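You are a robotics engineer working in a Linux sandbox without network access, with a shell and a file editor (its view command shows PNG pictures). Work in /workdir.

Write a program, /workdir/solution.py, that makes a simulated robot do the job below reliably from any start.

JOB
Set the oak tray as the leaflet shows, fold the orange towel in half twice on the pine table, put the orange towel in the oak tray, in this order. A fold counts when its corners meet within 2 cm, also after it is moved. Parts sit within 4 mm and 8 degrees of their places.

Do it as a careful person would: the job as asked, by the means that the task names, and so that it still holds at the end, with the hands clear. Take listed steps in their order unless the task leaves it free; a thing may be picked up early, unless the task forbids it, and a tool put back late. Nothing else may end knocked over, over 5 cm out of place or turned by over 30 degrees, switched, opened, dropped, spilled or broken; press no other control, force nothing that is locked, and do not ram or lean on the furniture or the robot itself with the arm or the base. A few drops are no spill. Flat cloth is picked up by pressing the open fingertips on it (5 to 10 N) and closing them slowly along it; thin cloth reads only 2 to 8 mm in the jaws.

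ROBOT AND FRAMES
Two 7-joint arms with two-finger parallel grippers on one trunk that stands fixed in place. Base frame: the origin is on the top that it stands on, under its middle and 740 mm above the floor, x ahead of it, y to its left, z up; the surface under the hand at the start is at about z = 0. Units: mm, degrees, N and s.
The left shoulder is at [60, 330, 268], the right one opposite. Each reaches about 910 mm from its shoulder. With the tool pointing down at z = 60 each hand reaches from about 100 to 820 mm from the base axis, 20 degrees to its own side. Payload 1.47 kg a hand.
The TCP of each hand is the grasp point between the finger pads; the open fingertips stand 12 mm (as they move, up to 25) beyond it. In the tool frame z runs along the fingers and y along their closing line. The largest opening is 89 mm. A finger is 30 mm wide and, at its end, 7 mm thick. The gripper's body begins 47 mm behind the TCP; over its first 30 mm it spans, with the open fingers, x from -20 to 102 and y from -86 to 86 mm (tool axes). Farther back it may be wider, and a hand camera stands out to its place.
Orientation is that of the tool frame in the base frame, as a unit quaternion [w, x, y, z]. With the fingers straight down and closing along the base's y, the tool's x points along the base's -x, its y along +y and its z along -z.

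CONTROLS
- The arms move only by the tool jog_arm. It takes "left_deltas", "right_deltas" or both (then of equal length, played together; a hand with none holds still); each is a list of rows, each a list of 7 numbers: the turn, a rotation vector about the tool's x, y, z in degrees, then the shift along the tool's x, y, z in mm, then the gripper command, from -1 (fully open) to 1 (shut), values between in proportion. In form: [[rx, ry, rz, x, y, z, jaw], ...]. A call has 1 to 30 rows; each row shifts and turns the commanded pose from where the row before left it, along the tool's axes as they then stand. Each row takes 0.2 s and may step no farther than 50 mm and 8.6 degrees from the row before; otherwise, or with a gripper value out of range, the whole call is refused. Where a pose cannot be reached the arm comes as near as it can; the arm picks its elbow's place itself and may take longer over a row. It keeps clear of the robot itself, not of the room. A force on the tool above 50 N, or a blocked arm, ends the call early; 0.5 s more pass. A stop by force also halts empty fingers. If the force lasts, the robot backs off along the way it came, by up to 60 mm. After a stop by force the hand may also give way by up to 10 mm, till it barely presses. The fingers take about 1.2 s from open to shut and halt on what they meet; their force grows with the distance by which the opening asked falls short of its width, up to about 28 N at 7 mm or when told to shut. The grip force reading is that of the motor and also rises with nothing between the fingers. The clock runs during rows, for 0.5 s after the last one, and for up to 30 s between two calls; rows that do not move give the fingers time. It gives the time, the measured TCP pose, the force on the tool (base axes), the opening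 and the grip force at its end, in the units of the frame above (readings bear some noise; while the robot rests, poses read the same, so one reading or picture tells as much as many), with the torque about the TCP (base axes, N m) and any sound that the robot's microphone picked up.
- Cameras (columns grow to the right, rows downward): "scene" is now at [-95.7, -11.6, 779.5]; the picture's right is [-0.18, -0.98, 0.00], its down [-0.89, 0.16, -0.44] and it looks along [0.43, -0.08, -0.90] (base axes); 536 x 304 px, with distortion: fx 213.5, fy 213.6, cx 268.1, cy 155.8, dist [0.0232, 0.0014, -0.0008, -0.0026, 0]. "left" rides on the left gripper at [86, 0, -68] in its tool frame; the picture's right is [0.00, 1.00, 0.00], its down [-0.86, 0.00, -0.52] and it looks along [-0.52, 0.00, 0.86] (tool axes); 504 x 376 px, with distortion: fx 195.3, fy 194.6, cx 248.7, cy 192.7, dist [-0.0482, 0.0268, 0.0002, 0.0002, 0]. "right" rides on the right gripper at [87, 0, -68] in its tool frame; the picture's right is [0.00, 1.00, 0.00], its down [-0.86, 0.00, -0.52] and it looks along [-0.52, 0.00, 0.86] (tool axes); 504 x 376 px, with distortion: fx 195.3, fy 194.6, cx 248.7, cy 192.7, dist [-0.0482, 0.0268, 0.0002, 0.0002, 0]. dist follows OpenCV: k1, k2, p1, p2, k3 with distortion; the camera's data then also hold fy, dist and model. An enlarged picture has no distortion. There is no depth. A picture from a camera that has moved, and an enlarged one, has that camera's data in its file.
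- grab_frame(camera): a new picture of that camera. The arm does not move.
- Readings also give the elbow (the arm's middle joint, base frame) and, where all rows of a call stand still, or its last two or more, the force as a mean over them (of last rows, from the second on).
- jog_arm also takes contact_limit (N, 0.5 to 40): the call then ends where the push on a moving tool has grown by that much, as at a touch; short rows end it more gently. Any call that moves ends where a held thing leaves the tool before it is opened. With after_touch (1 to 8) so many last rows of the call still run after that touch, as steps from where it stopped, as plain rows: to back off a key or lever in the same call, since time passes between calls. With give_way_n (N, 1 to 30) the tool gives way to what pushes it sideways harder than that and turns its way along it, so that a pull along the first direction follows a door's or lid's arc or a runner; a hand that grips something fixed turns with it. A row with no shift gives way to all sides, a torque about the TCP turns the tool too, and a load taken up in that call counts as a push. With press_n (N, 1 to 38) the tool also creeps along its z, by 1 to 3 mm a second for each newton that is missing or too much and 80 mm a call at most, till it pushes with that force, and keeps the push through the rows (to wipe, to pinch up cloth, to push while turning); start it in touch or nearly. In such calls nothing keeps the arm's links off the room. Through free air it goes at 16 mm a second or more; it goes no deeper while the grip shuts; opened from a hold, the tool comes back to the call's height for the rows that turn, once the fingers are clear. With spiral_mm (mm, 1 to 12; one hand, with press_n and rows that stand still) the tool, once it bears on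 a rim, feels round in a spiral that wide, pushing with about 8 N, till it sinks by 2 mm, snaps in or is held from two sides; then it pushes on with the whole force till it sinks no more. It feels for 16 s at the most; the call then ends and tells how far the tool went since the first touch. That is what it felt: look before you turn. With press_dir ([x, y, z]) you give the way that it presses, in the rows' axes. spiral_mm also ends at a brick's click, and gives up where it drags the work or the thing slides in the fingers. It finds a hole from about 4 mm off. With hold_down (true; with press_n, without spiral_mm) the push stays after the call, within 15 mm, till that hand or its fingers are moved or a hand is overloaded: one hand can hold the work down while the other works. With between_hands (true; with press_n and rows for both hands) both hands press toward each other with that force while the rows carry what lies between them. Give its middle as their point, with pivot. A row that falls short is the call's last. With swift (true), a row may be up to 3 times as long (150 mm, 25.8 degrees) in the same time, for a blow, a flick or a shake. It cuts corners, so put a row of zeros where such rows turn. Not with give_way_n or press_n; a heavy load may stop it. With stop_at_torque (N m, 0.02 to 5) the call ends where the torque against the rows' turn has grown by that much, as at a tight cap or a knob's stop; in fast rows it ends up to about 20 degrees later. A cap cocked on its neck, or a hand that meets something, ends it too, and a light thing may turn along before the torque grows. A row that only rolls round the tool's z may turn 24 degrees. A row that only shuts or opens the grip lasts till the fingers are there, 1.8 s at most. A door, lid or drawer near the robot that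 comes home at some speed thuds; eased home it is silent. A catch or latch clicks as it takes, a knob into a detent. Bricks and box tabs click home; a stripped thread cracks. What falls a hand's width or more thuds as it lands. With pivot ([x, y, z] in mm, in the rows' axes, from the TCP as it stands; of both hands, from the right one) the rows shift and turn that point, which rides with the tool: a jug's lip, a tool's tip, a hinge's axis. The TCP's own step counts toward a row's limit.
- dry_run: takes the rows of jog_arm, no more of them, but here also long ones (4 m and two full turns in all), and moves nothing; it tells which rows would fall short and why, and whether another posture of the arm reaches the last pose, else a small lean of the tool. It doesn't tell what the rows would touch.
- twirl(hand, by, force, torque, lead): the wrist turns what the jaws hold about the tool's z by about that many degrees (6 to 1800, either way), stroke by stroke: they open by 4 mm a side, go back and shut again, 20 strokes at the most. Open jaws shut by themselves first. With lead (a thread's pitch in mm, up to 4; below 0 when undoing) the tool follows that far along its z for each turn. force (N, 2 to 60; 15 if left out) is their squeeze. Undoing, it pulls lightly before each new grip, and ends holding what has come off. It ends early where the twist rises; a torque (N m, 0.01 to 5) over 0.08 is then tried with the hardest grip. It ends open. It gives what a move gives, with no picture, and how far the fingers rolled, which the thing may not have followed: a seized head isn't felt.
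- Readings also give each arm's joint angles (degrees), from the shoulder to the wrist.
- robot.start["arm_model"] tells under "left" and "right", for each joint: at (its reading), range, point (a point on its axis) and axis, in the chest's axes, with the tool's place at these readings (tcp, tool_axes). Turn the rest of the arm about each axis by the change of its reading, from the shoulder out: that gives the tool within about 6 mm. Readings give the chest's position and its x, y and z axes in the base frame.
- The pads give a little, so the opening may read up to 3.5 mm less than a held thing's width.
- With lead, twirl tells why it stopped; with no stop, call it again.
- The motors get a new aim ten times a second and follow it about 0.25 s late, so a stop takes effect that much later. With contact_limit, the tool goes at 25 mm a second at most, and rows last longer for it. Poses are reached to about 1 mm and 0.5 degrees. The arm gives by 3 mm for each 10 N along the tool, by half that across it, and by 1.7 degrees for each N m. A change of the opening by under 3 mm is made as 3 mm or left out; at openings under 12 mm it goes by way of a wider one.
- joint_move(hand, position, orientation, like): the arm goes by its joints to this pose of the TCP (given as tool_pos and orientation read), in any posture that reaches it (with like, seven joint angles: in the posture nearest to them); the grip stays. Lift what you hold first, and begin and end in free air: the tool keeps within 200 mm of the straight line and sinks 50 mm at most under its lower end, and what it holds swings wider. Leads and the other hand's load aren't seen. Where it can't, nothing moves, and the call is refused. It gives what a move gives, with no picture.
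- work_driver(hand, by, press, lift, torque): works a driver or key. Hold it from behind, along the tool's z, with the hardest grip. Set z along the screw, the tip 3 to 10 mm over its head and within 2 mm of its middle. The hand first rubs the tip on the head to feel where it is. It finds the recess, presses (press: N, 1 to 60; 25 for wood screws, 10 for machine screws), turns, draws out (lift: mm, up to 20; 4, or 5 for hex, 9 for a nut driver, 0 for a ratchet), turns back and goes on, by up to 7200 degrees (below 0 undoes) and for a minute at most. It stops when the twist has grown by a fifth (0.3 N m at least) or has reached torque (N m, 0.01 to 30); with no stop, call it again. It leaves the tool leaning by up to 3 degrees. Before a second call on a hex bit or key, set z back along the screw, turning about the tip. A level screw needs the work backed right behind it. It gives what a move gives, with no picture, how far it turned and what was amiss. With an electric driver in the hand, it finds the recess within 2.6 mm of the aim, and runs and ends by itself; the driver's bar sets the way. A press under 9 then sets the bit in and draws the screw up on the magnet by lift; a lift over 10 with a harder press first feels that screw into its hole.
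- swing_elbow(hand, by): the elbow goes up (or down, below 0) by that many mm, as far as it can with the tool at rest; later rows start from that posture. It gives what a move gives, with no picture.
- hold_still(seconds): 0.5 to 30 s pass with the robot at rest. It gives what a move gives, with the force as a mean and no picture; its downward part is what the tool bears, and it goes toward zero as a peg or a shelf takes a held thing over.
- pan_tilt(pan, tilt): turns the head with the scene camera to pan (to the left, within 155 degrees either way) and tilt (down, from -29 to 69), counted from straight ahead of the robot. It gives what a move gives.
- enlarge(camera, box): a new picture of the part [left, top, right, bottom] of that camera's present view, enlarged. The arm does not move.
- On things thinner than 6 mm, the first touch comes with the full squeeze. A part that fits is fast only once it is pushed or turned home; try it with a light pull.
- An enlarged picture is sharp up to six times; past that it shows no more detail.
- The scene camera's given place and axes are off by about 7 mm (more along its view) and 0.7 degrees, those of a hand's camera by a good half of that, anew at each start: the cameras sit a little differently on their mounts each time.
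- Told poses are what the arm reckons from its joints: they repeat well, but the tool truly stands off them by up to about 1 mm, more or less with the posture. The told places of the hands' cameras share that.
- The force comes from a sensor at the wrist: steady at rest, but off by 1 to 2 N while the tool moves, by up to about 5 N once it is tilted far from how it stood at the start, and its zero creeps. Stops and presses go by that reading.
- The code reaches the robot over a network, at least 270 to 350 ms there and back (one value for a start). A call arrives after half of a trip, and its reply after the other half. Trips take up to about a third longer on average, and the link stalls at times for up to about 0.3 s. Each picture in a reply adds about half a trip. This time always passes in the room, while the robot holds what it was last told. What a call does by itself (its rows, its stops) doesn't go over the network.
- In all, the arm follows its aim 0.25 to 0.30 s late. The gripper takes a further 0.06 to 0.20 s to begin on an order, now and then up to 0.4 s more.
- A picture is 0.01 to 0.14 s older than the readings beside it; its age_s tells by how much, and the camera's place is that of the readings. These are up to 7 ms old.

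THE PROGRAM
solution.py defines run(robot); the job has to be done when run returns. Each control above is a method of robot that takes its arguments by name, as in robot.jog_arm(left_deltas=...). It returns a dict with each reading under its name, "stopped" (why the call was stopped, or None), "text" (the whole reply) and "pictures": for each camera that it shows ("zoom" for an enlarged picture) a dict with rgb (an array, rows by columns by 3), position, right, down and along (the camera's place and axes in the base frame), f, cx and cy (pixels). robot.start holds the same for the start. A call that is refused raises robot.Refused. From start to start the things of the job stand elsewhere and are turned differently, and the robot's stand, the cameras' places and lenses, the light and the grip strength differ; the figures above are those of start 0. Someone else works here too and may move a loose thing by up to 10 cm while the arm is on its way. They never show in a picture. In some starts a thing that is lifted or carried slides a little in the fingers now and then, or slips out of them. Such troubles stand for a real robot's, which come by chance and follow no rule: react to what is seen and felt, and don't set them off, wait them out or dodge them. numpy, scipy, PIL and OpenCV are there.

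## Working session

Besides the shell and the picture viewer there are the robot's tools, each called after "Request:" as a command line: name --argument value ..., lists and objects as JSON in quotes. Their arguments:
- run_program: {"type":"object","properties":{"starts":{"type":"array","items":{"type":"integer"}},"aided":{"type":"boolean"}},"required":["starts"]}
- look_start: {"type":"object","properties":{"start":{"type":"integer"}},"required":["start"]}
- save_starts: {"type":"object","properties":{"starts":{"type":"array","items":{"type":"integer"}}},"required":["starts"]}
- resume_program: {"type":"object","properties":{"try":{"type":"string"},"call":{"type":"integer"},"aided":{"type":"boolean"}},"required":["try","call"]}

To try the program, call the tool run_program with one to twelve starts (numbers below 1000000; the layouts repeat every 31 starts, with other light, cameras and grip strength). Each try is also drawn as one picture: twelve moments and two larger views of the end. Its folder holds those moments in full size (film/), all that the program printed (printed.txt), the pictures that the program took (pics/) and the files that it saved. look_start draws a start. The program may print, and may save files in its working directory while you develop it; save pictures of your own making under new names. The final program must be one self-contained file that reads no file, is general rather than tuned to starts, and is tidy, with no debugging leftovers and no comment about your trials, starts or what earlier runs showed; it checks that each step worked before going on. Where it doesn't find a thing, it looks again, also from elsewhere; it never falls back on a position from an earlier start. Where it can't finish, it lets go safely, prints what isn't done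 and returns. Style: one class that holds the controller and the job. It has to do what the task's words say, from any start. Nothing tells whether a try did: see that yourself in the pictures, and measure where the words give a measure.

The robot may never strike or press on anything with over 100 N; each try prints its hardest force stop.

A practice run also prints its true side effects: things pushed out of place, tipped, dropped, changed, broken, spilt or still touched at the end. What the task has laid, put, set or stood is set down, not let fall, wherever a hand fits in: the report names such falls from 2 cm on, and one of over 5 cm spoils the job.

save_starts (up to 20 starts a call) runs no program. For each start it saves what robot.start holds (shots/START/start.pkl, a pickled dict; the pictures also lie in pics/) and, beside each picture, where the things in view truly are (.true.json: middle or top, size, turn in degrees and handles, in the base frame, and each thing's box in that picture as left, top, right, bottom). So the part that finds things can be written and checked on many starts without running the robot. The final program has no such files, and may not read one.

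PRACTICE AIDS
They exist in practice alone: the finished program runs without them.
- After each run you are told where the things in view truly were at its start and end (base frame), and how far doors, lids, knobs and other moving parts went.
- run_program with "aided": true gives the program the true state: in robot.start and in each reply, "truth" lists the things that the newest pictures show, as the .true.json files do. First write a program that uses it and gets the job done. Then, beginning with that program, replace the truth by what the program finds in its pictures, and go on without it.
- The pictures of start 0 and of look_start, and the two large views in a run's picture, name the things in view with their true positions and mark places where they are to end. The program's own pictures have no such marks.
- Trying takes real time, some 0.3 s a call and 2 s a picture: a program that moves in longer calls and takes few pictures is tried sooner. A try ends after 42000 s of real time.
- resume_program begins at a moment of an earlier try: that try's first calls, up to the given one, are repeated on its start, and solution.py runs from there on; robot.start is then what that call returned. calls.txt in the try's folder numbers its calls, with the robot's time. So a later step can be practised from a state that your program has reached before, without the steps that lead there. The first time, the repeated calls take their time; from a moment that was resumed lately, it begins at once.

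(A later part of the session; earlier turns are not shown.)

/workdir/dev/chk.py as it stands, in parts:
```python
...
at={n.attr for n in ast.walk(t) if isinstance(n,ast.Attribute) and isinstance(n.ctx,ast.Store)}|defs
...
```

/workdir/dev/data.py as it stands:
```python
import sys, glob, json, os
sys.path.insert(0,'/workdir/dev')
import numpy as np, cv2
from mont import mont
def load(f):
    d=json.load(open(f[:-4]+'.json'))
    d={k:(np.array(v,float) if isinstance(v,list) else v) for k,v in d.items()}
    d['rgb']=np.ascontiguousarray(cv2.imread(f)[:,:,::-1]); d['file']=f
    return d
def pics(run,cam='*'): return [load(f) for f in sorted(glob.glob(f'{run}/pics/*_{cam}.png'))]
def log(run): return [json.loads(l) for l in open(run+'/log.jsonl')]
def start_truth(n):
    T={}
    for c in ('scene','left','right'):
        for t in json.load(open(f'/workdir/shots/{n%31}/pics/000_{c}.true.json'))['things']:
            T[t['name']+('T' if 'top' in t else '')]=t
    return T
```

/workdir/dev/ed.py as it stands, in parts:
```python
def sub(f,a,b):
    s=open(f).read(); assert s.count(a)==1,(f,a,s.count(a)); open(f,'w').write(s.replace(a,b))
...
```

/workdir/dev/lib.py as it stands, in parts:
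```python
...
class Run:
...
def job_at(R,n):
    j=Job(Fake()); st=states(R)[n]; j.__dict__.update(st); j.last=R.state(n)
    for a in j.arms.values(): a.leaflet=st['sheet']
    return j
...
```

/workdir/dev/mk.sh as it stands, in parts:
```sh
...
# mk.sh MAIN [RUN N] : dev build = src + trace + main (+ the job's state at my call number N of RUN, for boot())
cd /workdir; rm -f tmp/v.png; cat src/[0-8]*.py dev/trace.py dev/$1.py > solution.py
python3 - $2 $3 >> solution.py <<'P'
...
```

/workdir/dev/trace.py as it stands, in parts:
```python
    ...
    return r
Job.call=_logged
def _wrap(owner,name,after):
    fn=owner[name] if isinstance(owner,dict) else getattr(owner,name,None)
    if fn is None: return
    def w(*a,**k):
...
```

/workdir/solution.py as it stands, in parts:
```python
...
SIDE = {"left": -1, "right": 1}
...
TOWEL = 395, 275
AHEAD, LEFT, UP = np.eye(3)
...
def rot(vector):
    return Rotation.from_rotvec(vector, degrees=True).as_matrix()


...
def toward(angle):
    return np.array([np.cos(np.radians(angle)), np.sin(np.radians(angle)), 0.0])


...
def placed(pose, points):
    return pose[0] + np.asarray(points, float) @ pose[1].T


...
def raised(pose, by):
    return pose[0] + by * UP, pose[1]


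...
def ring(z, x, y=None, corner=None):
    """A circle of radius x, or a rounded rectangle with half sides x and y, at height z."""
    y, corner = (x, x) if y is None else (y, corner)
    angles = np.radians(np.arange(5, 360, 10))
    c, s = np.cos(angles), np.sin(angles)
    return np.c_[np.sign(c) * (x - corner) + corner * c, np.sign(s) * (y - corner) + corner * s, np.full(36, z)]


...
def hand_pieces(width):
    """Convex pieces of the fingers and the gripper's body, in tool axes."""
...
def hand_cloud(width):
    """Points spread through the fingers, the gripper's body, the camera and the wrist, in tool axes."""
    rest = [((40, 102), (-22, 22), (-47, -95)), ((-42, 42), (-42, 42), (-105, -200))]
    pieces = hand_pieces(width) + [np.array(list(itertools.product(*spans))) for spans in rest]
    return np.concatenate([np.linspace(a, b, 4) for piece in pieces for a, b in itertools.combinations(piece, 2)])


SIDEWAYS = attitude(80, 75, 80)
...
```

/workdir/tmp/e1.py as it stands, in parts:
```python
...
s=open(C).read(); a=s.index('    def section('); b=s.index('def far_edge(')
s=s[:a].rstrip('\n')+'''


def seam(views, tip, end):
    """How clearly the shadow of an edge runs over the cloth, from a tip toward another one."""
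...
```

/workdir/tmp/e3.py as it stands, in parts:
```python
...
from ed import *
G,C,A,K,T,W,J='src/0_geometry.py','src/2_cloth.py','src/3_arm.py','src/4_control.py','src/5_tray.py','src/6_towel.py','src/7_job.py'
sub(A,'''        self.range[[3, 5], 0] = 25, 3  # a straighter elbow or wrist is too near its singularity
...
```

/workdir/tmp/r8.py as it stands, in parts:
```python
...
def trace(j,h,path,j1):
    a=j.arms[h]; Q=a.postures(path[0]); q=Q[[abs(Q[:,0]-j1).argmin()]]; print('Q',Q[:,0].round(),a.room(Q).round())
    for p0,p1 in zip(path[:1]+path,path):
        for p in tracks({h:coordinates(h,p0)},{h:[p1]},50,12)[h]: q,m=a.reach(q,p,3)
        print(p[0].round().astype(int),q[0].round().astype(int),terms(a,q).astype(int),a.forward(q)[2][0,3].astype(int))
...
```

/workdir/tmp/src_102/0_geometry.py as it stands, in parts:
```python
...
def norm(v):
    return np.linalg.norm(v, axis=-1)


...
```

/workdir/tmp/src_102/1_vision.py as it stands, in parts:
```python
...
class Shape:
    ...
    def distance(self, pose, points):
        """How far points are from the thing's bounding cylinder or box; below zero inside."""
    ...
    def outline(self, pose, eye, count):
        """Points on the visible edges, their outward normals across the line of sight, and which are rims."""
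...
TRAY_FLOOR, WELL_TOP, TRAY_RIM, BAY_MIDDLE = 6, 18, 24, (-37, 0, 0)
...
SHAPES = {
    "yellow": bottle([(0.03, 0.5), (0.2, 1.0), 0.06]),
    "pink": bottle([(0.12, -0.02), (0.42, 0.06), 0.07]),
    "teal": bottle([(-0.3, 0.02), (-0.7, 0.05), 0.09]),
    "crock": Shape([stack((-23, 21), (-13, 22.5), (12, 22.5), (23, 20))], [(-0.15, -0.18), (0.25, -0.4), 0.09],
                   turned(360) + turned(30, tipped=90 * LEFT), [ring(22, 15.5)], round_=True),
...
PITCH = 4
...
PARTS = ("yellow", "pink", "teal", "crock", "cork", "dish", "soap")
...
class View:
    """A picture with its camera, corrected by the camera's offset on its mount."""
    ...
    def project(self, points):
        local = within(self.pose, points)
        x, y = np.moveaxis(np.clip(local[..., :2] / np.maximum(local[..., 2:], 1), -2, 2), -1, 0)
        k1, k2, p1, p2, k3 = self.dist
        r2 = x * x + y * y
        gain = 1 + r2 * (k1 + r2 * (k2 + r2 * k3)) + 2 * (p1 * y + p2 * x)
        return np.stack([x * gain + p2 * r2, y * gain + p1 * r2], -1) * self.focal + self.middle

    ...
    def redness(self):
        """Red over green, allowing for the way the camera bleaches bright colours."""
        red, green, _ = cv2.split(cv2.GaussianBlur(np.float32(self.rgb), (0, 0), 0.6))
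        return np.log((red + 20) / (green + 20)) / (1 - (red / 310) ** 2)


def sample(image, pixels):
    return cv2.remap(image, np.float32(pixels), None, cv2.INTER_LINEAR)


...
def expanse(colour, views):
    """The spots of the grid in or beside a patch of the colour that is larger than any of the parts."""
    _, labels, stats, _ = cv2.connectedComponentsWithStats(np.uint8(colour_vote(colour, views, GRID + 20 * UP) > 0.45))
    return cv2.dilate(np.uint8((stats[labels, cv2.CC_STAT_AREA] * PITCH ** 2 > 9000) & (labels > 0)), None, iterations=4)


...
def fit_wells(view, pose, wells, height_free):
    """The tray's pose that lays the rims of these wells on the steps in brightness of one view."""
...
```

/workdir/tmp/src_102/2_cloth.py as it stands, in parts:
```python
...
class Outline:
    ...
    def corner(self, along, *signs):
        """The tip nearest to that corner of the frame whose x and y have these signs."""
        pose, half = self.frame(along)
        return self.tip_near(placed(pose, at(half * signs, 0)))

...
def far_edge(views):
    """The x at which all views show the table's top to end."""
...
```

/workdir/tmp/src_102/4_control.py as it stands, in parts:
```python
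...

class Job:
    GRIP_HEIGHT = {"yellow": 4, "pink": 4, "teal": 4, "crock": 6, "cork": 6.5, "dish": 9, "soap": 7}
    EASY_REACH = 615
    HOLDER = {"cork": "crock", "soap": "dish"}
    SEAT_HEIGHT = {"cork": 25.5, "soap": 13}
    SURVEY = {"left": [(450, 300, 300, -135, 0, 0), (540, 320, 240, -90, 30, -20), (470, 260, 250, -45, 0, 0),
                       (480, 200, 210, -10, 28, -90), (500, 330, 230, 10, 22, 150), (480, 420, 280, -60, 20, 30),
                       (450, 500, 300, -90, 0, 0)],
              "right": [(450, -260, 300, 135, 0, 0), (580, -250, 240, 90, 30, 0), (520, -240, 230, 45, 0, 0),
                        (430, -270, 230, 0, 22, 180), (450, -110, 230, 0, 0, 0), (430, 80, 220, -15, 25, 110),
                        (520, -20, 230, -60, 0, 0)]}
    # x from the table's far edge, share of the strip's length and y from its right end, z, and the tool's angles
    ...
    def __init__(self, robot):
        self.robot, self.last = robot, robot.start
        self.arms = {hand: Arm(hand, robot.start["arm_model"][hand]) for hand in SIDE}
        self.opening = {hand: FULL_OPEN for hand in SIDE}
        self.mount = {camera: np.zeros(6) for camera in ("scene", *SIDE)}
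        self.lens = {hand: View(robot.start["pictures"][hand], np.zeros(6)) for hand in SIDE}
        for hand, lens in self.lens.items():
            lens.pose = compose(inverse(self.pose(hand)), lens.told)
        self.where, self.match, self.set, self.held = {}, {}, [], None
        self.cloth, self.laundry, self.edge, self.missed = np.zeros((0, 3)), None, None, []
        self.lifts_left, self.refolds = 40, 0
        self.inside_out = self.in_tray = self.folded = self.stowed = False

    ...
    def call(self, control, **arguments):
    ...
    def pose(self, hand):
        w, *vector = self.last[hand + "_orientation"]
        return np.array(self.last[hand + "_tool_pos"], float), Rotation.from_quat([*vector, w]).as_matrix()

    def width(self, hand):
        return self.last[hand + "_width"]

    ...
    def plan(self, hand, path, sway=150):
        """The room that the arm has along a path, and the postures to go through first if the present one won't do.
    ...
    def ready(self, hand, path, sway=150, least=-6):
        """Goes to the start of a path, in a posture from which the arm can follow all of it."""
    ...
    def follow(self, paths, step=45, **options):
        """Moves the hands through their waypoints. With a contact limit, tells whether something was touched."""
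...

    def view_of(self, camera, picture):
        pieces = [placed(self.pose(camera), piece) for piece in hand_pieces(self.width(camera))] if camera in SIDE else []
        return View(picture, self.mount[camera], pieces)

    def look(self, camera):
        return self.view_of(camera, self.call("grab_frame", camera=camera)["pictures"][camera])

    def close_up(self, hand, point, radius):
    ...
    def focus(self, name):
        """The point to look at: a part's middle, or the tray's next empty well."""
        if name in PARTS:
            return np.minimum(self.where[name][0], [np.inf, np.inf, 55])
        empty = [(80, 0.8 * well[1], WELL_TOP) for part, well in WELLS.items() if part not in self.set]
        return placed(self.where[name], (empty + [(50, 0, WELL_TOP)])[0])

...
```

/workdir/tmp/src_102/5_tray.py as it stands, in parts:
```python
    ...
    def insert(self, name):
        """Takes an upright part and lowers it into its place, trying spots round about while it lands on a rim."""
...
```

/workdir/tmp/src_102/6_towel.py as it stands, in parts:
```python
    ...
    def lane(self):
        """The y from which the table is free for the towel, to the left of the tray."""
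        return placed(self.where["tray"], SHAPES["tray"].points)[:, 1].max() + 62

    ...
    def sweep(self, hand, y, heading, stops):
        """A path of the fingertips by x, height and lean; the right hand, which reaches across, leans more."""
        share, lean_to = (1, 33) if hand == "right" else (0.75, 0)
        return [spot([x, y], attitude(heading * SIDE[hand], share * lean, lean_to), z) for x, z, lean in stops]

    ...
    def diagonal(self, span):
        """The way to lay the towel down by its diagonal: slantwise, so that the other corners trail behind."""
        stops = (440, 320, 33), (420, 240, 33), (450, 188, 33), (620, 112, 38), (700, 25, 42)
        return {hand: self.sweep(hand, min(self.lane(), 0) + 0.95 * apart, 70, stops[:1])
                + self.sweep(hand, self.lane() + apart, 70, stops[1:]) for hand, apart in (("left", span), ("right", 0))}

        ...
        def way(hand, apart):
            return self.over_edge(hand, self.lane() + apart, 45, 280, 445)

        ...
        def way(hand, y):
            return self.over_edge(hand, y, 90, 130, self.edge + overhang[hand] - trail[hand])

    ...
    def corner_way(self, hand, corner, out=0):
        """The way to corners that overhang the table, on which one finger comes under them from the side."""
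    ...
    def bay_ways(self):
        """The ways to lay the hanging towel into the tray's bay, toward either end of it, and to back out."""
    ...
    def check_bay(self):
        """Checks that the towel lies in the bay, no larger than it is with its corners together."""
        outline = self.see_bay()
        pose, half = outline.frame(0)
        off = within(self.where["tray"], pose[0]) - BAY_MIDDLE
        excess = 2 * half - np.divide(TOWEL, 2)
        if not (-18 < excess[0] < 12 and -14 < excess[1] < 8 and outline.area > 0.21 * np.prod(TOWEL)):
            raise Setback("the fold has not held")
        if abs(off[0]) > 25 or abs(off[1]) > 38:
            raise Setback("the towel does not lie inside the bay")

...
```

```bash
cd /workdir && sed -n '1,97p;158,340p' src/1_vision.py; awk 'length>125{print FILENAME":"FNR": "length}' src/*.py
```

```text
# ---------------------------------------------------------------- the things of the job

class Shape:
    """A rigid thing: convex pieces, its colour as a streak in chroma, the ways it can lie, and rims of hollows."""

    def __init__(self, pieces, colour, stances, rims=(), round_=False, hollow=True):
        self.pieces, self.points = pieces, np.concatenate(pieces)
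        self.colour, self.rims, self.round = colour, rims, round_
        self.stances, self.hollow = stances, hollow

    def rest_height(self, axes):
        return -(self.points @ axes[2]).min()

    def distance(self, pose, points):
        """How far points are from the thing's bounding cylinder or box; below zero inside."""
        low, high = self.points.min(0), self.points.max(0)
        local = within(pose, points) - (low + high) / 2
        beyond = abs(local) - (high - low) / 2
        if self.round:
            beyond = np.stack([norm(local[..., :2]) - high[0], beyond[..., 2]], -1)
        return norm(np.maximum(beyond, 0)) + np.minimum(beyond.max(-1), 0)

    def outline(self, pose, eye, count):
        """Points on the visible edges, their outward normals across the line of sight, and which are rims."""
        look = unit(pose[0] - eye)
        across = np.linalg.svd(look[None])[2][1:]

        def flat(points):
            return np.float32((points - eye) @ across.T / ((points - eye) @ look)[:, None])

        pieces = [placed(pose, piece) for piece in self.pieces]
        hulls = [piece[cv2.convexHull(flat(piece), returnPoints=False)[:, 0]] for piece in pieces]
        loops = hulls + [placed(pose, rim) for rim in self.rims if look @ pose[1][:, 2] < -0.2]
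        lengths = [norm(np.roll(loop, 1, 0) - loop).sum() for loop in loops]
        found = []
        for i, loop in enumerate(loops):
            points, tangents = along_loop(loop, max(8, round(count * lengths[i] / sum(lengths))))
            normals = unit(np.cross(tangents, points - eye))
            normals *= np.sign((normals * (points - points.mean(0))).sum())
            for point, normal, q in zip(points, normals, flat(points).tolist()):
                if i >= len(hulls) or all(cv2.pointPolygonTest(flat(h), q, False) < 0 for h in hulls if h is not loop):
                    found.append((point, normal, i >= len(hulls)))
        return [np.array(column) for column in zip(*found)]


def stack(*rings):
    return np.concatenate([ring(*r) for r in rings])


def box(*spans):
    return np.array(list(itertools.product(*spans)), float)


def turned(step, span=360, tipped=(0, 0, 0)):
    return [rot(UP * yaw) @ rot(tipped) for yaw in range(0, span, step)]


def bottle(colour):
    body, cap = stack((-36, 13), (-34, 14.5), (16.5, 14.5), (22, 9.5)), stack((23, 11.2), (34.5, 11.2), (36, 9.5))
    return Shape([body, cap], colour, turned(360) + turned(20, tipped=90 * LEFT), round_=True)


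WELLS = {"yellow": (92, 107, 15.7), "pink": (92, 68, 15.7), "teal": (92, 29, 15.7), "crock": (92, -20, 24),
         "dish": (92, -92.5, 28, 39, 0.1)}
TRAY_FLOOR, WELL_TOP, TRAY_RIM, BAY_MIDDLE = 6, 18, 24, (-37, 0, 0)
WHITE = [(-0.01, -0.02), (0.05, 0.08), 0.05]
SHAPES = {
    "yellow": bottle([(0.03, 0.5), (0.2, 1.0), 0.06]),
    "pink": bottle([(0.12, -0.02), (0.42, 0.06), 0.07]),
    "teal": bottle([(-0.3, 0.02), (-0.7, 0.05), 0.09]),
    "crock": Shape([stack((-23, 21), (-13, 22.5), (12, 22.5), (23, 20))], [(-0.15, -0.18), (0.25, -0.4), 0.09],
                   turned(360) + turned(30, tipped=90 * LEFT), [ring(22, 15.5)], round_=True),
    "cork": Shape([stack((-2.5, 19), (8, 19), (10.5, 17)), stack((-10.5, 14), (-2.5, 15))],
                  [(0.15, 0.38), (0.35, 0.66), 0.05], turned(360), [ring(9, 18.2)], round_=True, hollow=False),
    "dish": Shape([stack((-12, 25.5, 36, 7.5), (11, 27, 38, 8), (12, 26, 37, 7))], WHITE, turned(12, 180),
                  [ring(12, 23, 34, 3)]),
    "soap": Shape([stack((-11, 14, 25, 3), (-6, 17, 28, 6.5), (6, 17, 28, 6.5), (11, 14, 25, 3))],
                  [(-0.05, 0.25), (-0.08, 0.7), 0.06], turned(15, 180) + turned(15, 180, 90 * LEFT)),
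    "tray": Shape([box((-135, 53), (-140, 140), (0, TRAY_RIM)), box((53, 135), (-140, 140), (0, WELL_TOP))],
                  [(0.18, 0.33), (0.36, 0.52), 0.07], turned(3),
                  [ring(WELL_TOP, *well[2:]) + at(well, 0) for well in WELLS.values()]
                  + [np.array([(x, y * side, z) for side in (1, -1)
                               for x, y, z in ((53, 131, WELL_TOP), (53, 131, TRAY_RIM), (-126, 131, TRAY_RIM))[::side]])]),
    "board": Shape([box((-42.5, 42.5), (-220, 220), (0, 8))], [(0.22, 0.2), (0.42, 0.42), 0.05], turned(2, 180)),
    "leaflet": Shape([np.r_[box([94], (-210, 210), [2]), box([-51], (-210, 210), [265])]], WHITE,
                     [rot(UP * yaw) for yaw in range(-12, 13, 2)]),
}
PITCH = 4
GRID = np.stack(np.meshgrid(np.arange(100, 780, PITCH), np.arange(-660, 600, PITCH), 0.0, indexing="ij"), -1)[:, :, 0]
PARTS = ("yellow", "pink", "teal", "crock", "cork", "dish", "soap")
BRIGHT_PARTS = ("yellow", "pink", "teal", "crock", "soap")


# ---------------------------------------------------------------- vision


def calibrate(views):
    """The mount offset of a hand camera that makes matched features of its views agree."""
    sift = cv2.SIFT_create(1500, contrastThreshold=0.015, enable_precise_upscale=True)
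    features, pairs = [], []
    for view in views:
        keys, codes = sift.detectAndCompute(cv2.cvtColor(view.rgb, cv2.COLOR_RGB2GRAY), view.clear)
        features.append((view.told, view.sight([key.pt for key in keys]), codes))
    for (first, a, a_codes), (second, b, b_codes) in itertools.combinations(features, 2):
        good = [m for m, n in cv2.BFMatcher().knnMatch(a_codes, b_codes, k=2) if m.distance < 0.8 * n.distance]
        if good and norm(first[0] - second[0]) > 40:
            pairs.append((first, second, a[[m.queryIdx for m in good]], b[[m.trainIdx for m in good]]))

    def misses(mount):
        out, turn = [], rot(mount[3:])
        for first, second, a, b in pairs:
            a, b = a @ (first[1] @ turn).T, b @ (second[1] @ turn).T
            base = placed(first, mount[:3]) - placed(second, mount[:3])
            out.append((np.cross(base, a) * b).sum(1) / np.hypot(norm(np.cross(base, a)), norm(np.cross(base, b))))
        return np.concatenate(out) * views[0].focal[0]

    mount = np.zeros(6)
    for gate, scale in ((10, 2), (3, 0.5), (1.2, 0.3)):
        kept = abs(misses(mount)) < gate
        mount = least_squares(lambda m: np.r_[misses(m)[kept], m[:3] / 13, m[3:] / 1.3], mount,
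                              loss="cauchy", f_scale=scale).x
    return mount


def agreement(shape, views, pose, shifts, turns, slack, count):
    """How well the shape's edges match the views, from 0 to 1, for each of many small changes of a pose."""
    total, weight = 0, 0
    for view in views:
        points, normals, rim = shape.outline(pose, view.pose[0], count)
        outward = view.project(points + normals) - view.project(points)
        pixels = view.project(pose[0] + shifts[:, None] + (points - pose[0]) @ turns.transpose(0, 2, 1))
        inner, outer = pixels - max(slack, 2.5) * outward, pixels + max(slack, 2.5) * outward
        step = sample(view.lab, pixels + slack * outward) - sample(view.lab, pixels - slack * outward)
        like = view.likeness(shape.colour)
        inside, outside = sample(like, inner), sample(like, outer)
        contrast = np.where(rim, np.maximum(step[..., 0] * (1 if shape.hollow else -1), 0), norm(step))
        colour = np.where(rim, 0.3 + 0.7 * outside, (0.3 + 0.7 * inside) * (1 - 0.6 * outside))
        seen = sample(view.clear, inner) & sample(view.clear, outer)
        total = total + (seen * colour * contrast / (contrast + 6)).mean(1)
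        weight = weight + seen.mean(1)
    return total / np.maximum(weight, (0.7 if shape.points.max() < 50 else 0.3) * min(len(views), 3))


def refine(shape, views, pose, shift, turn, frame=np.eye(3), rounds=12):
    """Anneals a pose within the given spreads along and about the axes of `frame`; gives its score and itself."""
    random, count = np.random.default_rng(0), 90 + 30 * len(shape.rims)
    for scale in np.geomspace(1, 0.1, rounds):
        steps = random.normal(size=(160, 6)) * scale * np.r_[shift, turn]
        shifts, turns = steps[:, :3] @ frame.T, steps[:, 3:] @ frame.T
        if shape.round:
            turns -= np.outer(turns @ pose[1][:, 2], pose[1][:, 2])
        scores = agreement(shape, views, pose, shifts, rot(turns), max(0.7, scale * max(shift)), count)
        best = np.argsort(-scores)[:8]
        pose = pose[0] + shifts[best].mean(0), rot(turns[best].mean(0)) @ pose[1]
    return agreement(shape, views, pose, np.zeros((1, 3)), np.eye(3)[None], 1.5, count)[0], pose


def settle(name, views, pose, spread):
    """Refines a pose that may be about `spread` mm off; gives its score and itself."""
    shape = SHAPES[name]
    if name not in PARTS:
        return refine(shape, views, pose, [spread, spread, 3 * (name == "tray")], [0, 0, spread / 3])
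    lying = abs(pose[1][2, 2]) < 0.5
    level = rot(swing(pose[1][:, 2], at(pose[1][:, 2], 0) if lying else UP)) @ pose[1]
    flat = refine(shape, views, (pose[0], level), [spread] * 3, [0, 0, 2 * spread])
    tilted = refine(shape, views, flat[1], [2] * 3, [8] * 3)
    return tilted if tilted[0] > flat[0] + 0.04 else flat


def colour_vote(colour, views, points):
    """The share of the views that show the colour at each point."""
    pixels = [view.project(points) for view in views]
    seen = [sample(view.clear, px) for view, px in zip(views, pixels)]
    likes = [sample(view.likeness(colour), px) for view, px in zip(views, pixels)]
    return np.float32((np.array(likes) * seen).sum(0) / (np.sum(seen, 0) + 0.5))


def blur(image, spread):
    return cv2.GaussianBlur(image, (0, 0), spread)


def expanse(colour, views):
    """The spots of the grid in or beside a patch of the colour that is larger than any of the parts."""
    _, labels, stats, _ = cv2.connectedComponentsWithStats(np.uint8(colour_vote(colour, views, GRID + 20 * UP) > 0.45))
    return cv2.dilate(np.uint8((stats[labels, cv2.CC_STAT_AREA] * PITCH ** 2 > 9000) & (labels > 0)), None, iterations=4)


def part_guesses(shape, views):
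    """For each way a small part can lie: the height of its middle, and how much each spot looks like a blob of it."""
    votes = {}
    for axes in shape.stances:
        height = round(shape.rest_height(axes) + 5)
        if height not in votes:
            vote = colour_vote(shape.colour, views, GRID + height * UP)
            votes[height] = blur(vote, 2) - 0.7 * blur(vote, 8)
        yield axes, height, votes[height]


def edge_guesses(shape, views):
    """For each turn of a large thing: how well its low edges line up with those seen, at each spot."""
    points, normals, _ = shape.outline((np.zeros(3), np.eye(3)), 1e4 * UP, 500)
    points, normals = points[points[:, 2] < 30], normals[points[:, 2] < 30]
    edges, seen = 0, 0.5
    for view in views:
        pixels = view.project(GRID + np.median(points[:, 2]) * UP)
        clear = cv2.erode(sample(view.clear, pixels), None)
        dx, dy = np.gradient(sample(blur(view.lab, 1), pixels), axis=(0, 1))
        doubled = ((dx + 1j * dy) ** 2).sum(-1)
        edges, seen = edges + clear * doubled / (abs(doubled) + 6), seen + clear
    for axes in shape.stances:
        template = np.zeros((131, 131), complex)
        cells = np.int32(np.round(points @ axes[:2].T / PITCH)) + 65
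        np.add.at(template, tuple(cells.T), (normals @ axes[:2].T @ [1, 1j]) ** 2)
        yield axes, 0, correlate(edges / seen, template, "same").real


def search(name, views, allowed):
    """The best match of a thing among the allowed spots of the grid: its score and pose."""
    shape, small = SHAPES[name], name in PARTS
    too_large = expanse(shape.colour, views) * (name in BRIGHT_PARTS)
    guesses, found = [], []
    for axes, height, vote in (part_guesses if small else edge_guesses)(shape, views):
        vote = (vote * (1 - 0.7 * too_large))[allowed]
        best = np.argsort(-vote)[:400 if small else 60]
        guesses.append((vote[best[0]], GRID[allowed][best] + height * UP, axes))

    def merit(score, pose):
        afloat = abs(pose[0][2] - shape.rest_height(pose[1]) - 25) > 33
        return score - 0.2 * afloat - 0.2 * too_large.flat[norm(GRID - at(pose[0], 0)).argmin()]

    for _, spots, axes in sorted(guesses, key=lambda guess: -guess[0])[:24]:
        while len(spots):
            near = norm(spots - spots[0]) < 60
            scores = agreement(shape, views, (spots[0], axes), spots[near] - spots[0], np.eye(3)[None], 3,
                               32 if small else 100)
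            pose = spots[near][scores.argmax()], axes
            found.append((merit(scores.max(), pose), pose))
            spots = spots[~near]
    shortlist = []
    for _, pose in sorted(found, key=lambda match: -match[0]):
        if len(shortlist) < 6 and sum(norm(pose[0] - listed[0]) < 40 for listed in shortlist) < (2 if small else 3):
            shortlist.append(pose)
    best = max((settle(name, views, pose, 4) for pose in shortlist), key=lambda match: merit(*match))
    return merit(*best), best[1]


def locate(name, views, expected, allowed):
    """The match of a thing at its expected pose, unless there is a clearly better one nearby."""
    score, pose = settle(name, views, expected, 4)
    if score < 0.55:
        nearby = search(name, views, allowed & (norm(GRID - at(expected[0], 0)) < 110))
        if nearby[0] > score + 0.08 * (score > 0.3):
            return nearby
    return score, pose


def fit_wells(view, pose, wells, height_free):
    """The tray's pose that lays the rims of these wells on the steps in brightness of one view."""
    loops = [along_loop(ring(WELL_TOP, *well[2:]) + at(well, 0), 3 * round(well[2])) for well in wells]
    points, tangents = map(np.concatenate, zip(*loops))
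    normals, spread = np.cross(tangents, UP), np.array([3, 3, 3 * height_free, 0.5])
    random, best, middle = np.random.default_rng(0), np.zeros(4), points.mean(0)
    for scale in np.geomspace(1, 0.06, 16):
        trials = best + random.normal(size=(300, 4)) * scale * spread
        sides = [view.project(placed(pose, (points - middle + side * max(0.8, 2 * scale) * normals)
                                     @ rot(np.outer(-trials[:, 3], UP)) + middle + trials[:, None, :3])) for side in (1, -1)]
        step = sample(view.lab, sides[0])[..., 0] - sample(view.lab, sides[1])[..., 0]
        scores = (sample(view.clear, sides[0]) * sample(view.clear, sides[1]) * step / (abs(step) + 8)).sum(1)
        best = trials[np.argsort(-scores)[:12]].mean(0)
    turn = rot(UP * best[3])
    return compose(pose, (best[:3] + middle - turn @ middle, turn))
src/2_cloth.py:79: 127
src/2_cloth.py:90: 126
src/4_control.py:273: 126
src/6_towel.py:138: 127
src/6_towel.py:221: 128
src/6_towel.py:273: 129
src/6_towel.py:279: 138
src/6_towel.py:289: 128
```

```bash
cd /workdir && cat > tmp/mv.py <<'E'
import glob,json,numpy as np,collections
C=collections.Counter(); N=0
for d in sorted(glob.glob('runs/0[3489]*')+glob.glob('runs/102*')):
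    try: L=[json.loads(l) for l in open(d+'/log.jsonl')]
    except Exception: continue
    if len(L)<200: continue
    N+=1; last={}; path=[]
    for r in L:
        if 'left_tool_pos' in r: path+= [(r['n'],r['left_tool_pos']),(r['n'],r['right_tool_pos'])]
        for t in r.get('truth',[]):
            if 'top' in t: continue
            c=np.array(t['centre'])
            if t['name'] in last:
                n0,c0=last[t['name']]
                if np.linalg.norm((c-c0)[:2])>15:
                    near=min(np.linalg.norm(np.array(p)-c0) for n,p in path if n>=n0-1); low=min(p[2] for n,p in path if n>=n0-1)
                    if (t['name'] in('oak tray','toiletries board','oak tray leaflet','yellow t-shirt')) or (t['name']=='orange towel' and low>100 and c0[2]<30 and c[2]<30) or (near>45 and 'towel' not in t['name']): C[t['name']]+=1; print(d[5:],r['n'],t['name'][:9],(c-c0)[:2],end='; ')
            last[t['name']]=r['n'],c
print(N,C)
E
python3 tmp/mv.py | cut -c1-2500
```

```text
035_start74 183 stoneware [-12. -34.]; 035_start74 185 stoneware [-7. 30.]; 038_start23 213 olive soa [ -2. -43.]; 038_start23 214 olive soa [ -1. -29.]; 039_start12 161 wide cork [-10.  19.]; 039_start13 159 stoneware [42. 17.]; 039_start13 160 stoneware [36. 13.]; 039_start13 270 stoneware [ 141. -130.]; 039_start13 273 stoneware [57.  6.]; 039_start13 276 stoneware [  5. -27.]; 039_start13 279 stoneware [-61.  20.]; 039_start13 279 wide cork [-60.  21.]; 039_start25 210 stoneware [20. -8.]; 039_start7 277 teal mini [ 37. -12.]; 039_start7 277 stoneware [143. -88.]; 039_start7 280 stoneware [53.  2.]; 039_start7 283 stoneware [  6. -30.]; 039_start7 286 teal mini [-66. -33.]; 039_start7 286 stoneware [-72.  22.]; 039_start7 286 wide cork [-61.  26.]; 039_start7 287 teal mini [   4. -157.];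 081_start105 267 wide cork [-16.   5.]; 081_start105 269 wide cork [-16.  -1.]; 081_start105 337 wide cork [ 39. -48.]; 081_start105 545 wide cork [ 22. -23.]; 094_start623 197 stoneware [ 1. 23.]; 094_start623 198 stoneware [ 1. 67.]; 094_start630 243 china dis [-28.  12.]; 094_start630 244 china dis [-35.  19.]; 095_start627 232 wide cork [11. 18.]; 095_start627 233 wide cork [18. 29.]; 095_start643 228 wide cork [-8. 51.]; 095_start643 229 wide cork [-7. 40.]; 92 Counter({'stoneware crock': 15, 'wide cork': 11, 'teal miniature': 3, 'olive soap tablet': 2, 'china dish': 2})
```

```bash
cd /workdir && awk 'length>120{print FILENAME":"FNR":"$0}' src/*.py | sed 's/src\///'
```

```text
1_vision.py:85:                               for x, y, z in ((53, 131, WELL_TOP), (53, 131, TRAY_RIM), (-126, 131, TRAY_RIM))[::side]])]),
1_vision.py:247:    return cv2.dilate(np.uint8((stats[labels, cv2.CC_STAT_AREA] * PITCH ** 2 > 9000) & (labels > 0)), None, iterations=4)
1_vision.py:328:                                     @ rot(np.outer(-trials[:, 3], UP)) + middle + trials[:, None, :3])) for side in (1, -1)]
2_cloth.py:79:    red, light = (gaussian_filter1d(sample(image, pixels).mean(0), 2, order=1) for image in (view.redness(), view.lab[..., 0]))
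2_cloth.py:90:        step, clear = norm(sample(view.lab, near) - sample(view.lab, far)), sample(view.clear, near) & sample(view.clear, far)
3_arm.py:34:            step = (rates @ np.linalg.solve(rates.transpose(0, 2, 1) @ rates + 1e-3 * np.eye(6), miss[..., None]))[..., 0]
3_arm.py:42:                          for first in range(10, 171, 10) for second in (-85, -35, 40) for fifth in (-80, 0, 80)], float)
3_arm.py:65:        hard, soft = (np.minimum(postures - low, high - postures).min(1) for low, high in (self.range.T, self.comfort.T))
4_control.py:186:        pieces = [placed(self.pose(camera), piece) for piece in hand_pieces(self.width(camera))] if camera in SIDE else []
4_control.py:273:        view = self.close_up(hand, self.focus(name), 75 if name in PARTS else 300 if self.held or "dish" in self.set else 150)
5_tray.py:199:        gaps = {near: norm(self.where[near][0] - self.where[name][0]) for near in PARTS if near not in (name, *self.set)}
6_towel.py:119:            return abs(angle - 70) + 0.5 * point @ toward(30) + 150 * (misses + cramped + 2 * (point[0] > self.edge - 25))
6_towel.py:138:        self.ready("right", [(at(near - 150 * SIDEWAYS[:, 2], 190), SIDEWAYS), (near, SIDEWAYS), self.diagonal(0)["right"][0]])
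6_towel.py:168:                + self.sweep(hand, self.lane() + apart, 70, stops[1:]) for hand, apart in (("left", span), ("right", 0))}
6_towel.py:221:        self.follow({hand: [raised(self.pose(hand), 70), way(hand, apart)[0]] for hand, apart in (("left", 330), ("right", 0))},
6_towel.py:236:        self.follow({hand: self.sweep(hand, self.lane() + span * (hand == "left"), 70, stops) for hand in SIDE}, step=25)
6_towel.py:273:        middles = {hand: (outline.corner(90, -side, 1)[0] + outline.corner(90, -side, -1)[0]) / 2 for hand, side in SIDE.items()}
6_towel.py:279:        self.pinch({hand: (ends[hand], along + 180 * (hand == "left")) for hand in SIDE}, 50, {hand: way(hand, y[hand]) for hand in SIDE})
6_towel.py:289:        if abs(seen - middle - np.array([-2, 2]) * (TOWEL[0] / 4 + 1)).max() > 16 or not 120 < min(widths) <= max(widths) < 148:
6_towel.py:299:        gap = SHAPES["tray"].distance(self.where["tray"], placed((origin + 36 * side * LEFT, axes), hand_cloud(84))).min()
6_towel.py:355:            way = [spot(end - back * toward(along - 63), carrying(along, lean if z < 120 else 28), z) for back, z in stops]
```

```bash
cd /workdir && python3 - <<'E'
import sys; sys.path.insert(0,'dev')
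from ed import *
f='src/1_vision.py'
sub(f,'''                  [ring(WELL_TOP, *well[2:]) + at(well, 0) for well in WELLS.values()]
                  + [np.array([(x, y * side, z) for side in (1, -1)
                               for x, y, z in ((53, 131, WELL_TOP), (53, 131, TRAY_RIM), (-126, 131, TRAY_RIM))[::side]])]),
''','''                  [ring(WELL_TOP, *well[2:]) + at(well, 0) for well in WELLS.values()] + [BAY_RIM]),
''')
sub(f,'''WHITE = [''','''BAY_RIM = np.array([(x, 131 * side, z) for side in (1, -1)
                    for x, z in ((53, WELL_TOP), (53, TRAY_RIM), (-126, TRAY_RIM))[::side]])
WHITE = [''')
sub(f,'''WELLS = {''','''# The well that the leaflet gives each part, in the tray's frame: x, y, and its radius or half sides
WELLS = {''')
sub(f,'''"cork", "dish", "soap")
BRIGHT''','''"cork", "dish", "soap")  # in the leaflet's order
BRIGHT''')
sub(f,'''    return cv2.dilate(np.uint8((stats[labels, cv2.CC_STAT_AREA] * PITCH ** 2 > 9000) & (labels > 0)), None, iterations=4)
''','''    large = (stats[labels, cv2.CC_STAT_AREA] * PITCH ** 2 > 9000) & (labels > 0)
    return cv2.dilate(np.uint8(large), None, iterations=4)
''')
sub(f,'''        sides = [view.project(placed(pose, (points - middle + side * max(0.8, 2 * scale) * normals)
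                                     @ rot(np.outer(-trials[:, 3], UP)) + middle + trials[:, None, :3])) for side in (1, -1)]
''','''        turns, middles = rot(np.outer(-trials[:, 3], UP)), middle + trials[:, None, :3]
        sides = [view.project(placed(pose, (points - middle + side * max(0.8, 2 * scale) * normals) @ turns + middles))
                 for side in (1, -1)]
''')
f='src/2_cloth.py'
sub(f,'''    red, light = (gaussian_filter1d(sample(image, pixels).mean(0), 2, order=1) for image in (view.redness(), view.lab[..., 0]))
''','''    red, light = (gaussian_filter1d(sample(image, pixels).mean(0), 2, order=1)
                  for image in (view.redness(), view.lab[..., 0]))
''')
sub(f,'''        step, clear = norm(sample(view.lab, near) - sample(view.lab, far)), sample(view.clear, near) & sample(view.clear, far)
''','''        step = norm(sample(view.lab, near) - sample(view.lab, far))
        clear = sample(view.clear, near) & sample(view.clear, far)
''')
f='src/3_arm.py'
sub(f,'''            step = (rates @ np.linalg.solve(rates.transpose(0, 2, 1) @ rates + 1e-3 * np.eye(6), miss[..., None]))[..., 0]
''','''            damped = rates.transpose(0, 2, 1) @ rates + 1e-3 * np.eye(6)
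            step = (rates @ np.linalg.solve(damped, miss[..., None]))[..., 0]
''')
sub(f,'''                          for first in range(10, 171, 10) for second in (-85, -35, 40) for fifth in (-80, 0, 80)], float)
''','''                          for first in range(10, 171, 10) for second in (-85, -35, 40) for fifth in (-80, 0, 80)])
''')
sub(f,'''.min(1) for low, high in (self.range.T, self.comfort.T))''','''.min(1)
                      for low, high in (self.range.T, self.comfort.T))''')
f='src/4_control.py'
sub(f,'''    def view_of(self, camera, picture):
        pieces = [placed(self.pose(camera), piece) for piece in hand_pieces(self.width(camera))] if camera in SIDE else []
        return View(picture, self.mount[camera], pieces)

    def look(self, camera):
        return self.view_of(camera, self.call("grab_frame", camera=camera)["pictures"][camera])
''','''    def view_of(self, hand, picture):
        pieces = [placed(self.pose(hand), piece) for piece in hand_pieces(self.width(hand))]
        return View(picture, self.mount[hand], pieces)

    def look(self, hand):
        return self.view_of(hand, self.call("grab_frame", camera=hand)["pictures"][hand])
''')
sub(f,'''{camera: np.zeros(6) for camera in ("scene", *SIDE)}''','''{hand: np.zeros(6) for hand in SIDE}''')
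sub(f,'''        view = self.close_up(hand, self.focus(name), 75 if name in PARTS else 300 if self.held or "dish" in self.set else 150)
''','''        radius = 75 if name in PARTS else 300 if self.held or "dish" in self.set else 150
        view = self.close_up(hand, self.focus(name), radius)
''')
sub(f,'''class Job:
''','''class Job:
    """Moves the robot, keeps what it has seen of the things, and does the job step by step."""

''')
f='src/5_tray.py'
sub(f,'''        gaps = {near: norm(self.where[near][0] - self.where[name][0]) for near in PARTS if near not in (name, *self.set)}
''','''        loose = [near for near in PARTS if near not in (name, *self.set)]
        gaps = {near: norm(self.where[near][0] - self.where[name][0]) for near in loose}
''')
f='src/6_towel.py'
sub(f,'''            return abs(angle - 70) + 0.5 * point @ toward(30) + 150 * (misses + cramped + 2 * (point[0] > self.edge - 25))
''','''            at_edge = point[0] > self.edge - 25
            return abs(angle - 70) + 0.5 * point @ toward(30) + 150 * (misses + cramped + 2 * at_edge)
''')
sub(f,'''        self.ready("right", [(at(near - 150 * SIDEWAYS[:, 2], 190), SIDEWAYS), (near, SIDEWAYS), self.diagonal(0)["right"][0]])
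''','''        before = at(near - 150 * SIDEWAYS[:, 2], 190)
        self.ready("right", [(before, SIDEWAYS), (near, SIDEWAYS), self.diagonal(0)["right"][0]])
''')
sub(f,'''                + self.sweep(hand, self.lane() + apart, 70, stops[1:]) for hand, apart in (("left", span), ("right", 0))}
''','''                + self.sweep(hand, self.lane() + apart, 70, stops[1:])
                for hand, apart in (("left", span), ("right", 0))}
''')
sub(f,'''        self.follow({hand: [raised(self.pose(hand), 70), way(hand, apart)[0]] for hand, apart in (("left", 330), ("right", 0))},
                    step=35)
''','''        self.follow({hand: [raised(self.pose(hand), 70), way(hand, apart)[0]]
                     for hand, apart in (("left", 330), ("right", 0))}, step=35)
''')
sub(f,'''        self.follow({hand: self.sweep(hand, self.lane() + span * (hand == "left"), 70, stops) for hand in SIDE}, step=25)
''','''        self.follow({hand: self.sweep(hand, self.lane() + apart, 70, stops)
                     for hand, apart in (("left", span), ("right", 0))}, step=25)
''')
sub(f,'''outline.corner(90, -side, -1)[0]) / 2 for hand, side in SIDE.items()}''','''outline.corner(90, -side, -1)[0]) / 2
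                   for hand, side in SIDE.items()}''')
sub(f,''' for hand in SIDE}, 50, {hand: way(hand, y[hand]) for hand in SIDE})''',''' for hand in SIDE}, 50,
                   {hand: way(hand, y[hand]) for hand in SIDE})''')
sub(f,'''        if abs(seen - middle - np.array([-2, 2]) * (TOWEL[0] / 4 + 1)).max() > 16 or not 120 < min(widths) <= max(widths) < 148:
''','''        off = abs(seen - middle - np.array([-1, 1]) * (TOWEL[0] / 2 + 2)).max()
        if off > 16 or not 120 < min(widths) <= max(widths) < 148:
''')
sub(f,'''        gap = SHAPES["tray"].distance(self.where["tray"], placed((origin + 36 * side * LEFT, axes), hand_cloud(84))).min()
''','''        cloud = placed((origin + 36 * side * LEFT, axes), hand_cloud(84))
        gap = SHAPES["tray"].distance(self.where["tray"], cloud).min()
''')
sub(f,'''lean if z < 120 else 28), z) for back, z in stops]''','''lean if z < 120 else 28), z)
                   for back, z in stops]''')
sub(f,'''        if not (-18 < excess[0] < 12 and -14 < excess[1] < 8 and outline.area > 0.21 * np.prod(TOWEL)):
''','''        self.folded = -18 < excess[0] < 12 and -14 < excess[1] < 8 and outline.area > 0.21 * np.prod(TOWEL)
        if not self.folded:
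''')
sub('dev/trace.py','''Job.call=_logged
''','''Job.call=_logged
_look=Job.look
Job.look=lambda s,c:_look(s,c) if c in SIDE else s.call('grab_frame',camera=c) and None
''')
E
grep -n "scene" src/*.py; awk 'length>120{print FILENAME":"FNR}' src/*.py; cat src/[0-9]*.py > solution.py; python3 dev/chk.py; python3 -c "import solution"; python3 -m pyflakes solution.py 2>&1 | head -5; grep -n "#" solution.py | grep -v -- "----"; wc solution.py
```

```text
undefined set()
attrs set()
unused {'__init__', 'run'}
python3.13: No module named pyflakes
224:# The well that the leaflet gives each part, in the tray's frame: x, y, and its radius or half sides
252:PARTS = ("yellow", "pink", "teal", "crock", "cork", "dish", "soap")  # in the leaflet's order
623:        self.range[3, 0] = 23  # the controller stretches the elbow no farther
624:        self.comfort = self.range.copy()  # keeps the upper arm off the trunk and the wrist off its singularity
726:    # x from the table's far edge, share of the strip's length and y from its right end, z, and the tool's angles
 1751 11002 91824 solution.py
```

```bash
cd /workdir && ls runs/102_start646 | grep -v "^[oct][0-9]" ; ls runs/102_start646/pics | tail -4; cat > tmp/smoke.py <<'E'
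exec(open("dev/lib.py").read())
R=Run('102_start646'); j=job_at(R,374); vs=[R.view(n) for n in list(R.files)[4:16]]
print(far_edge(vs), expanse(SHAPES['yellow'].colour,vs).sum(), fit_wells(vs[5],j.where['tray'],WELLS.values(),True)[0], j.where['tray'][0])
print([j.plan('right',w,60)[0] for w in j.bay_ways()], len(j.corner_way('right',np.array([759,30,0]))), BAY_RIM.tolist())
E
python3 tmp/smoke.py; python3 -c "
print([(s,s%31) for s in range(5001,5013)])"
```

```text
calls.txt
film
film.png
log.jsonl
pics
printed.txt
say.txt
solution.py
states.pkl
435_right.json
435_right.png
437_scene.json
437_scene.png
739.0 2987 [ 572.1 -281.6   -1. ] [ 572.8 -281.2    0. ]
[np.float64(19.872183278016877), np.float64(-71.4690139248122), np.float64(19.872183278016877), np.float64(-44.06745833462935), np.float64(19.872183278016877), np.float64(-0.5091048991561209)] 4 [[53, 131, 18], [53, 131, 24], [-126, 131, 24], [-126, -131, 24], [53, -131, 24], [53, -131, 18]]
[(5001, 10), (5002, 11), (5003, 12), (5004, 13), (5005, 14), (5006, 15), (5007, 16), (5008, 17), (5009, 18), (5010, 19), (5011, 20), (5012, 21)]
```

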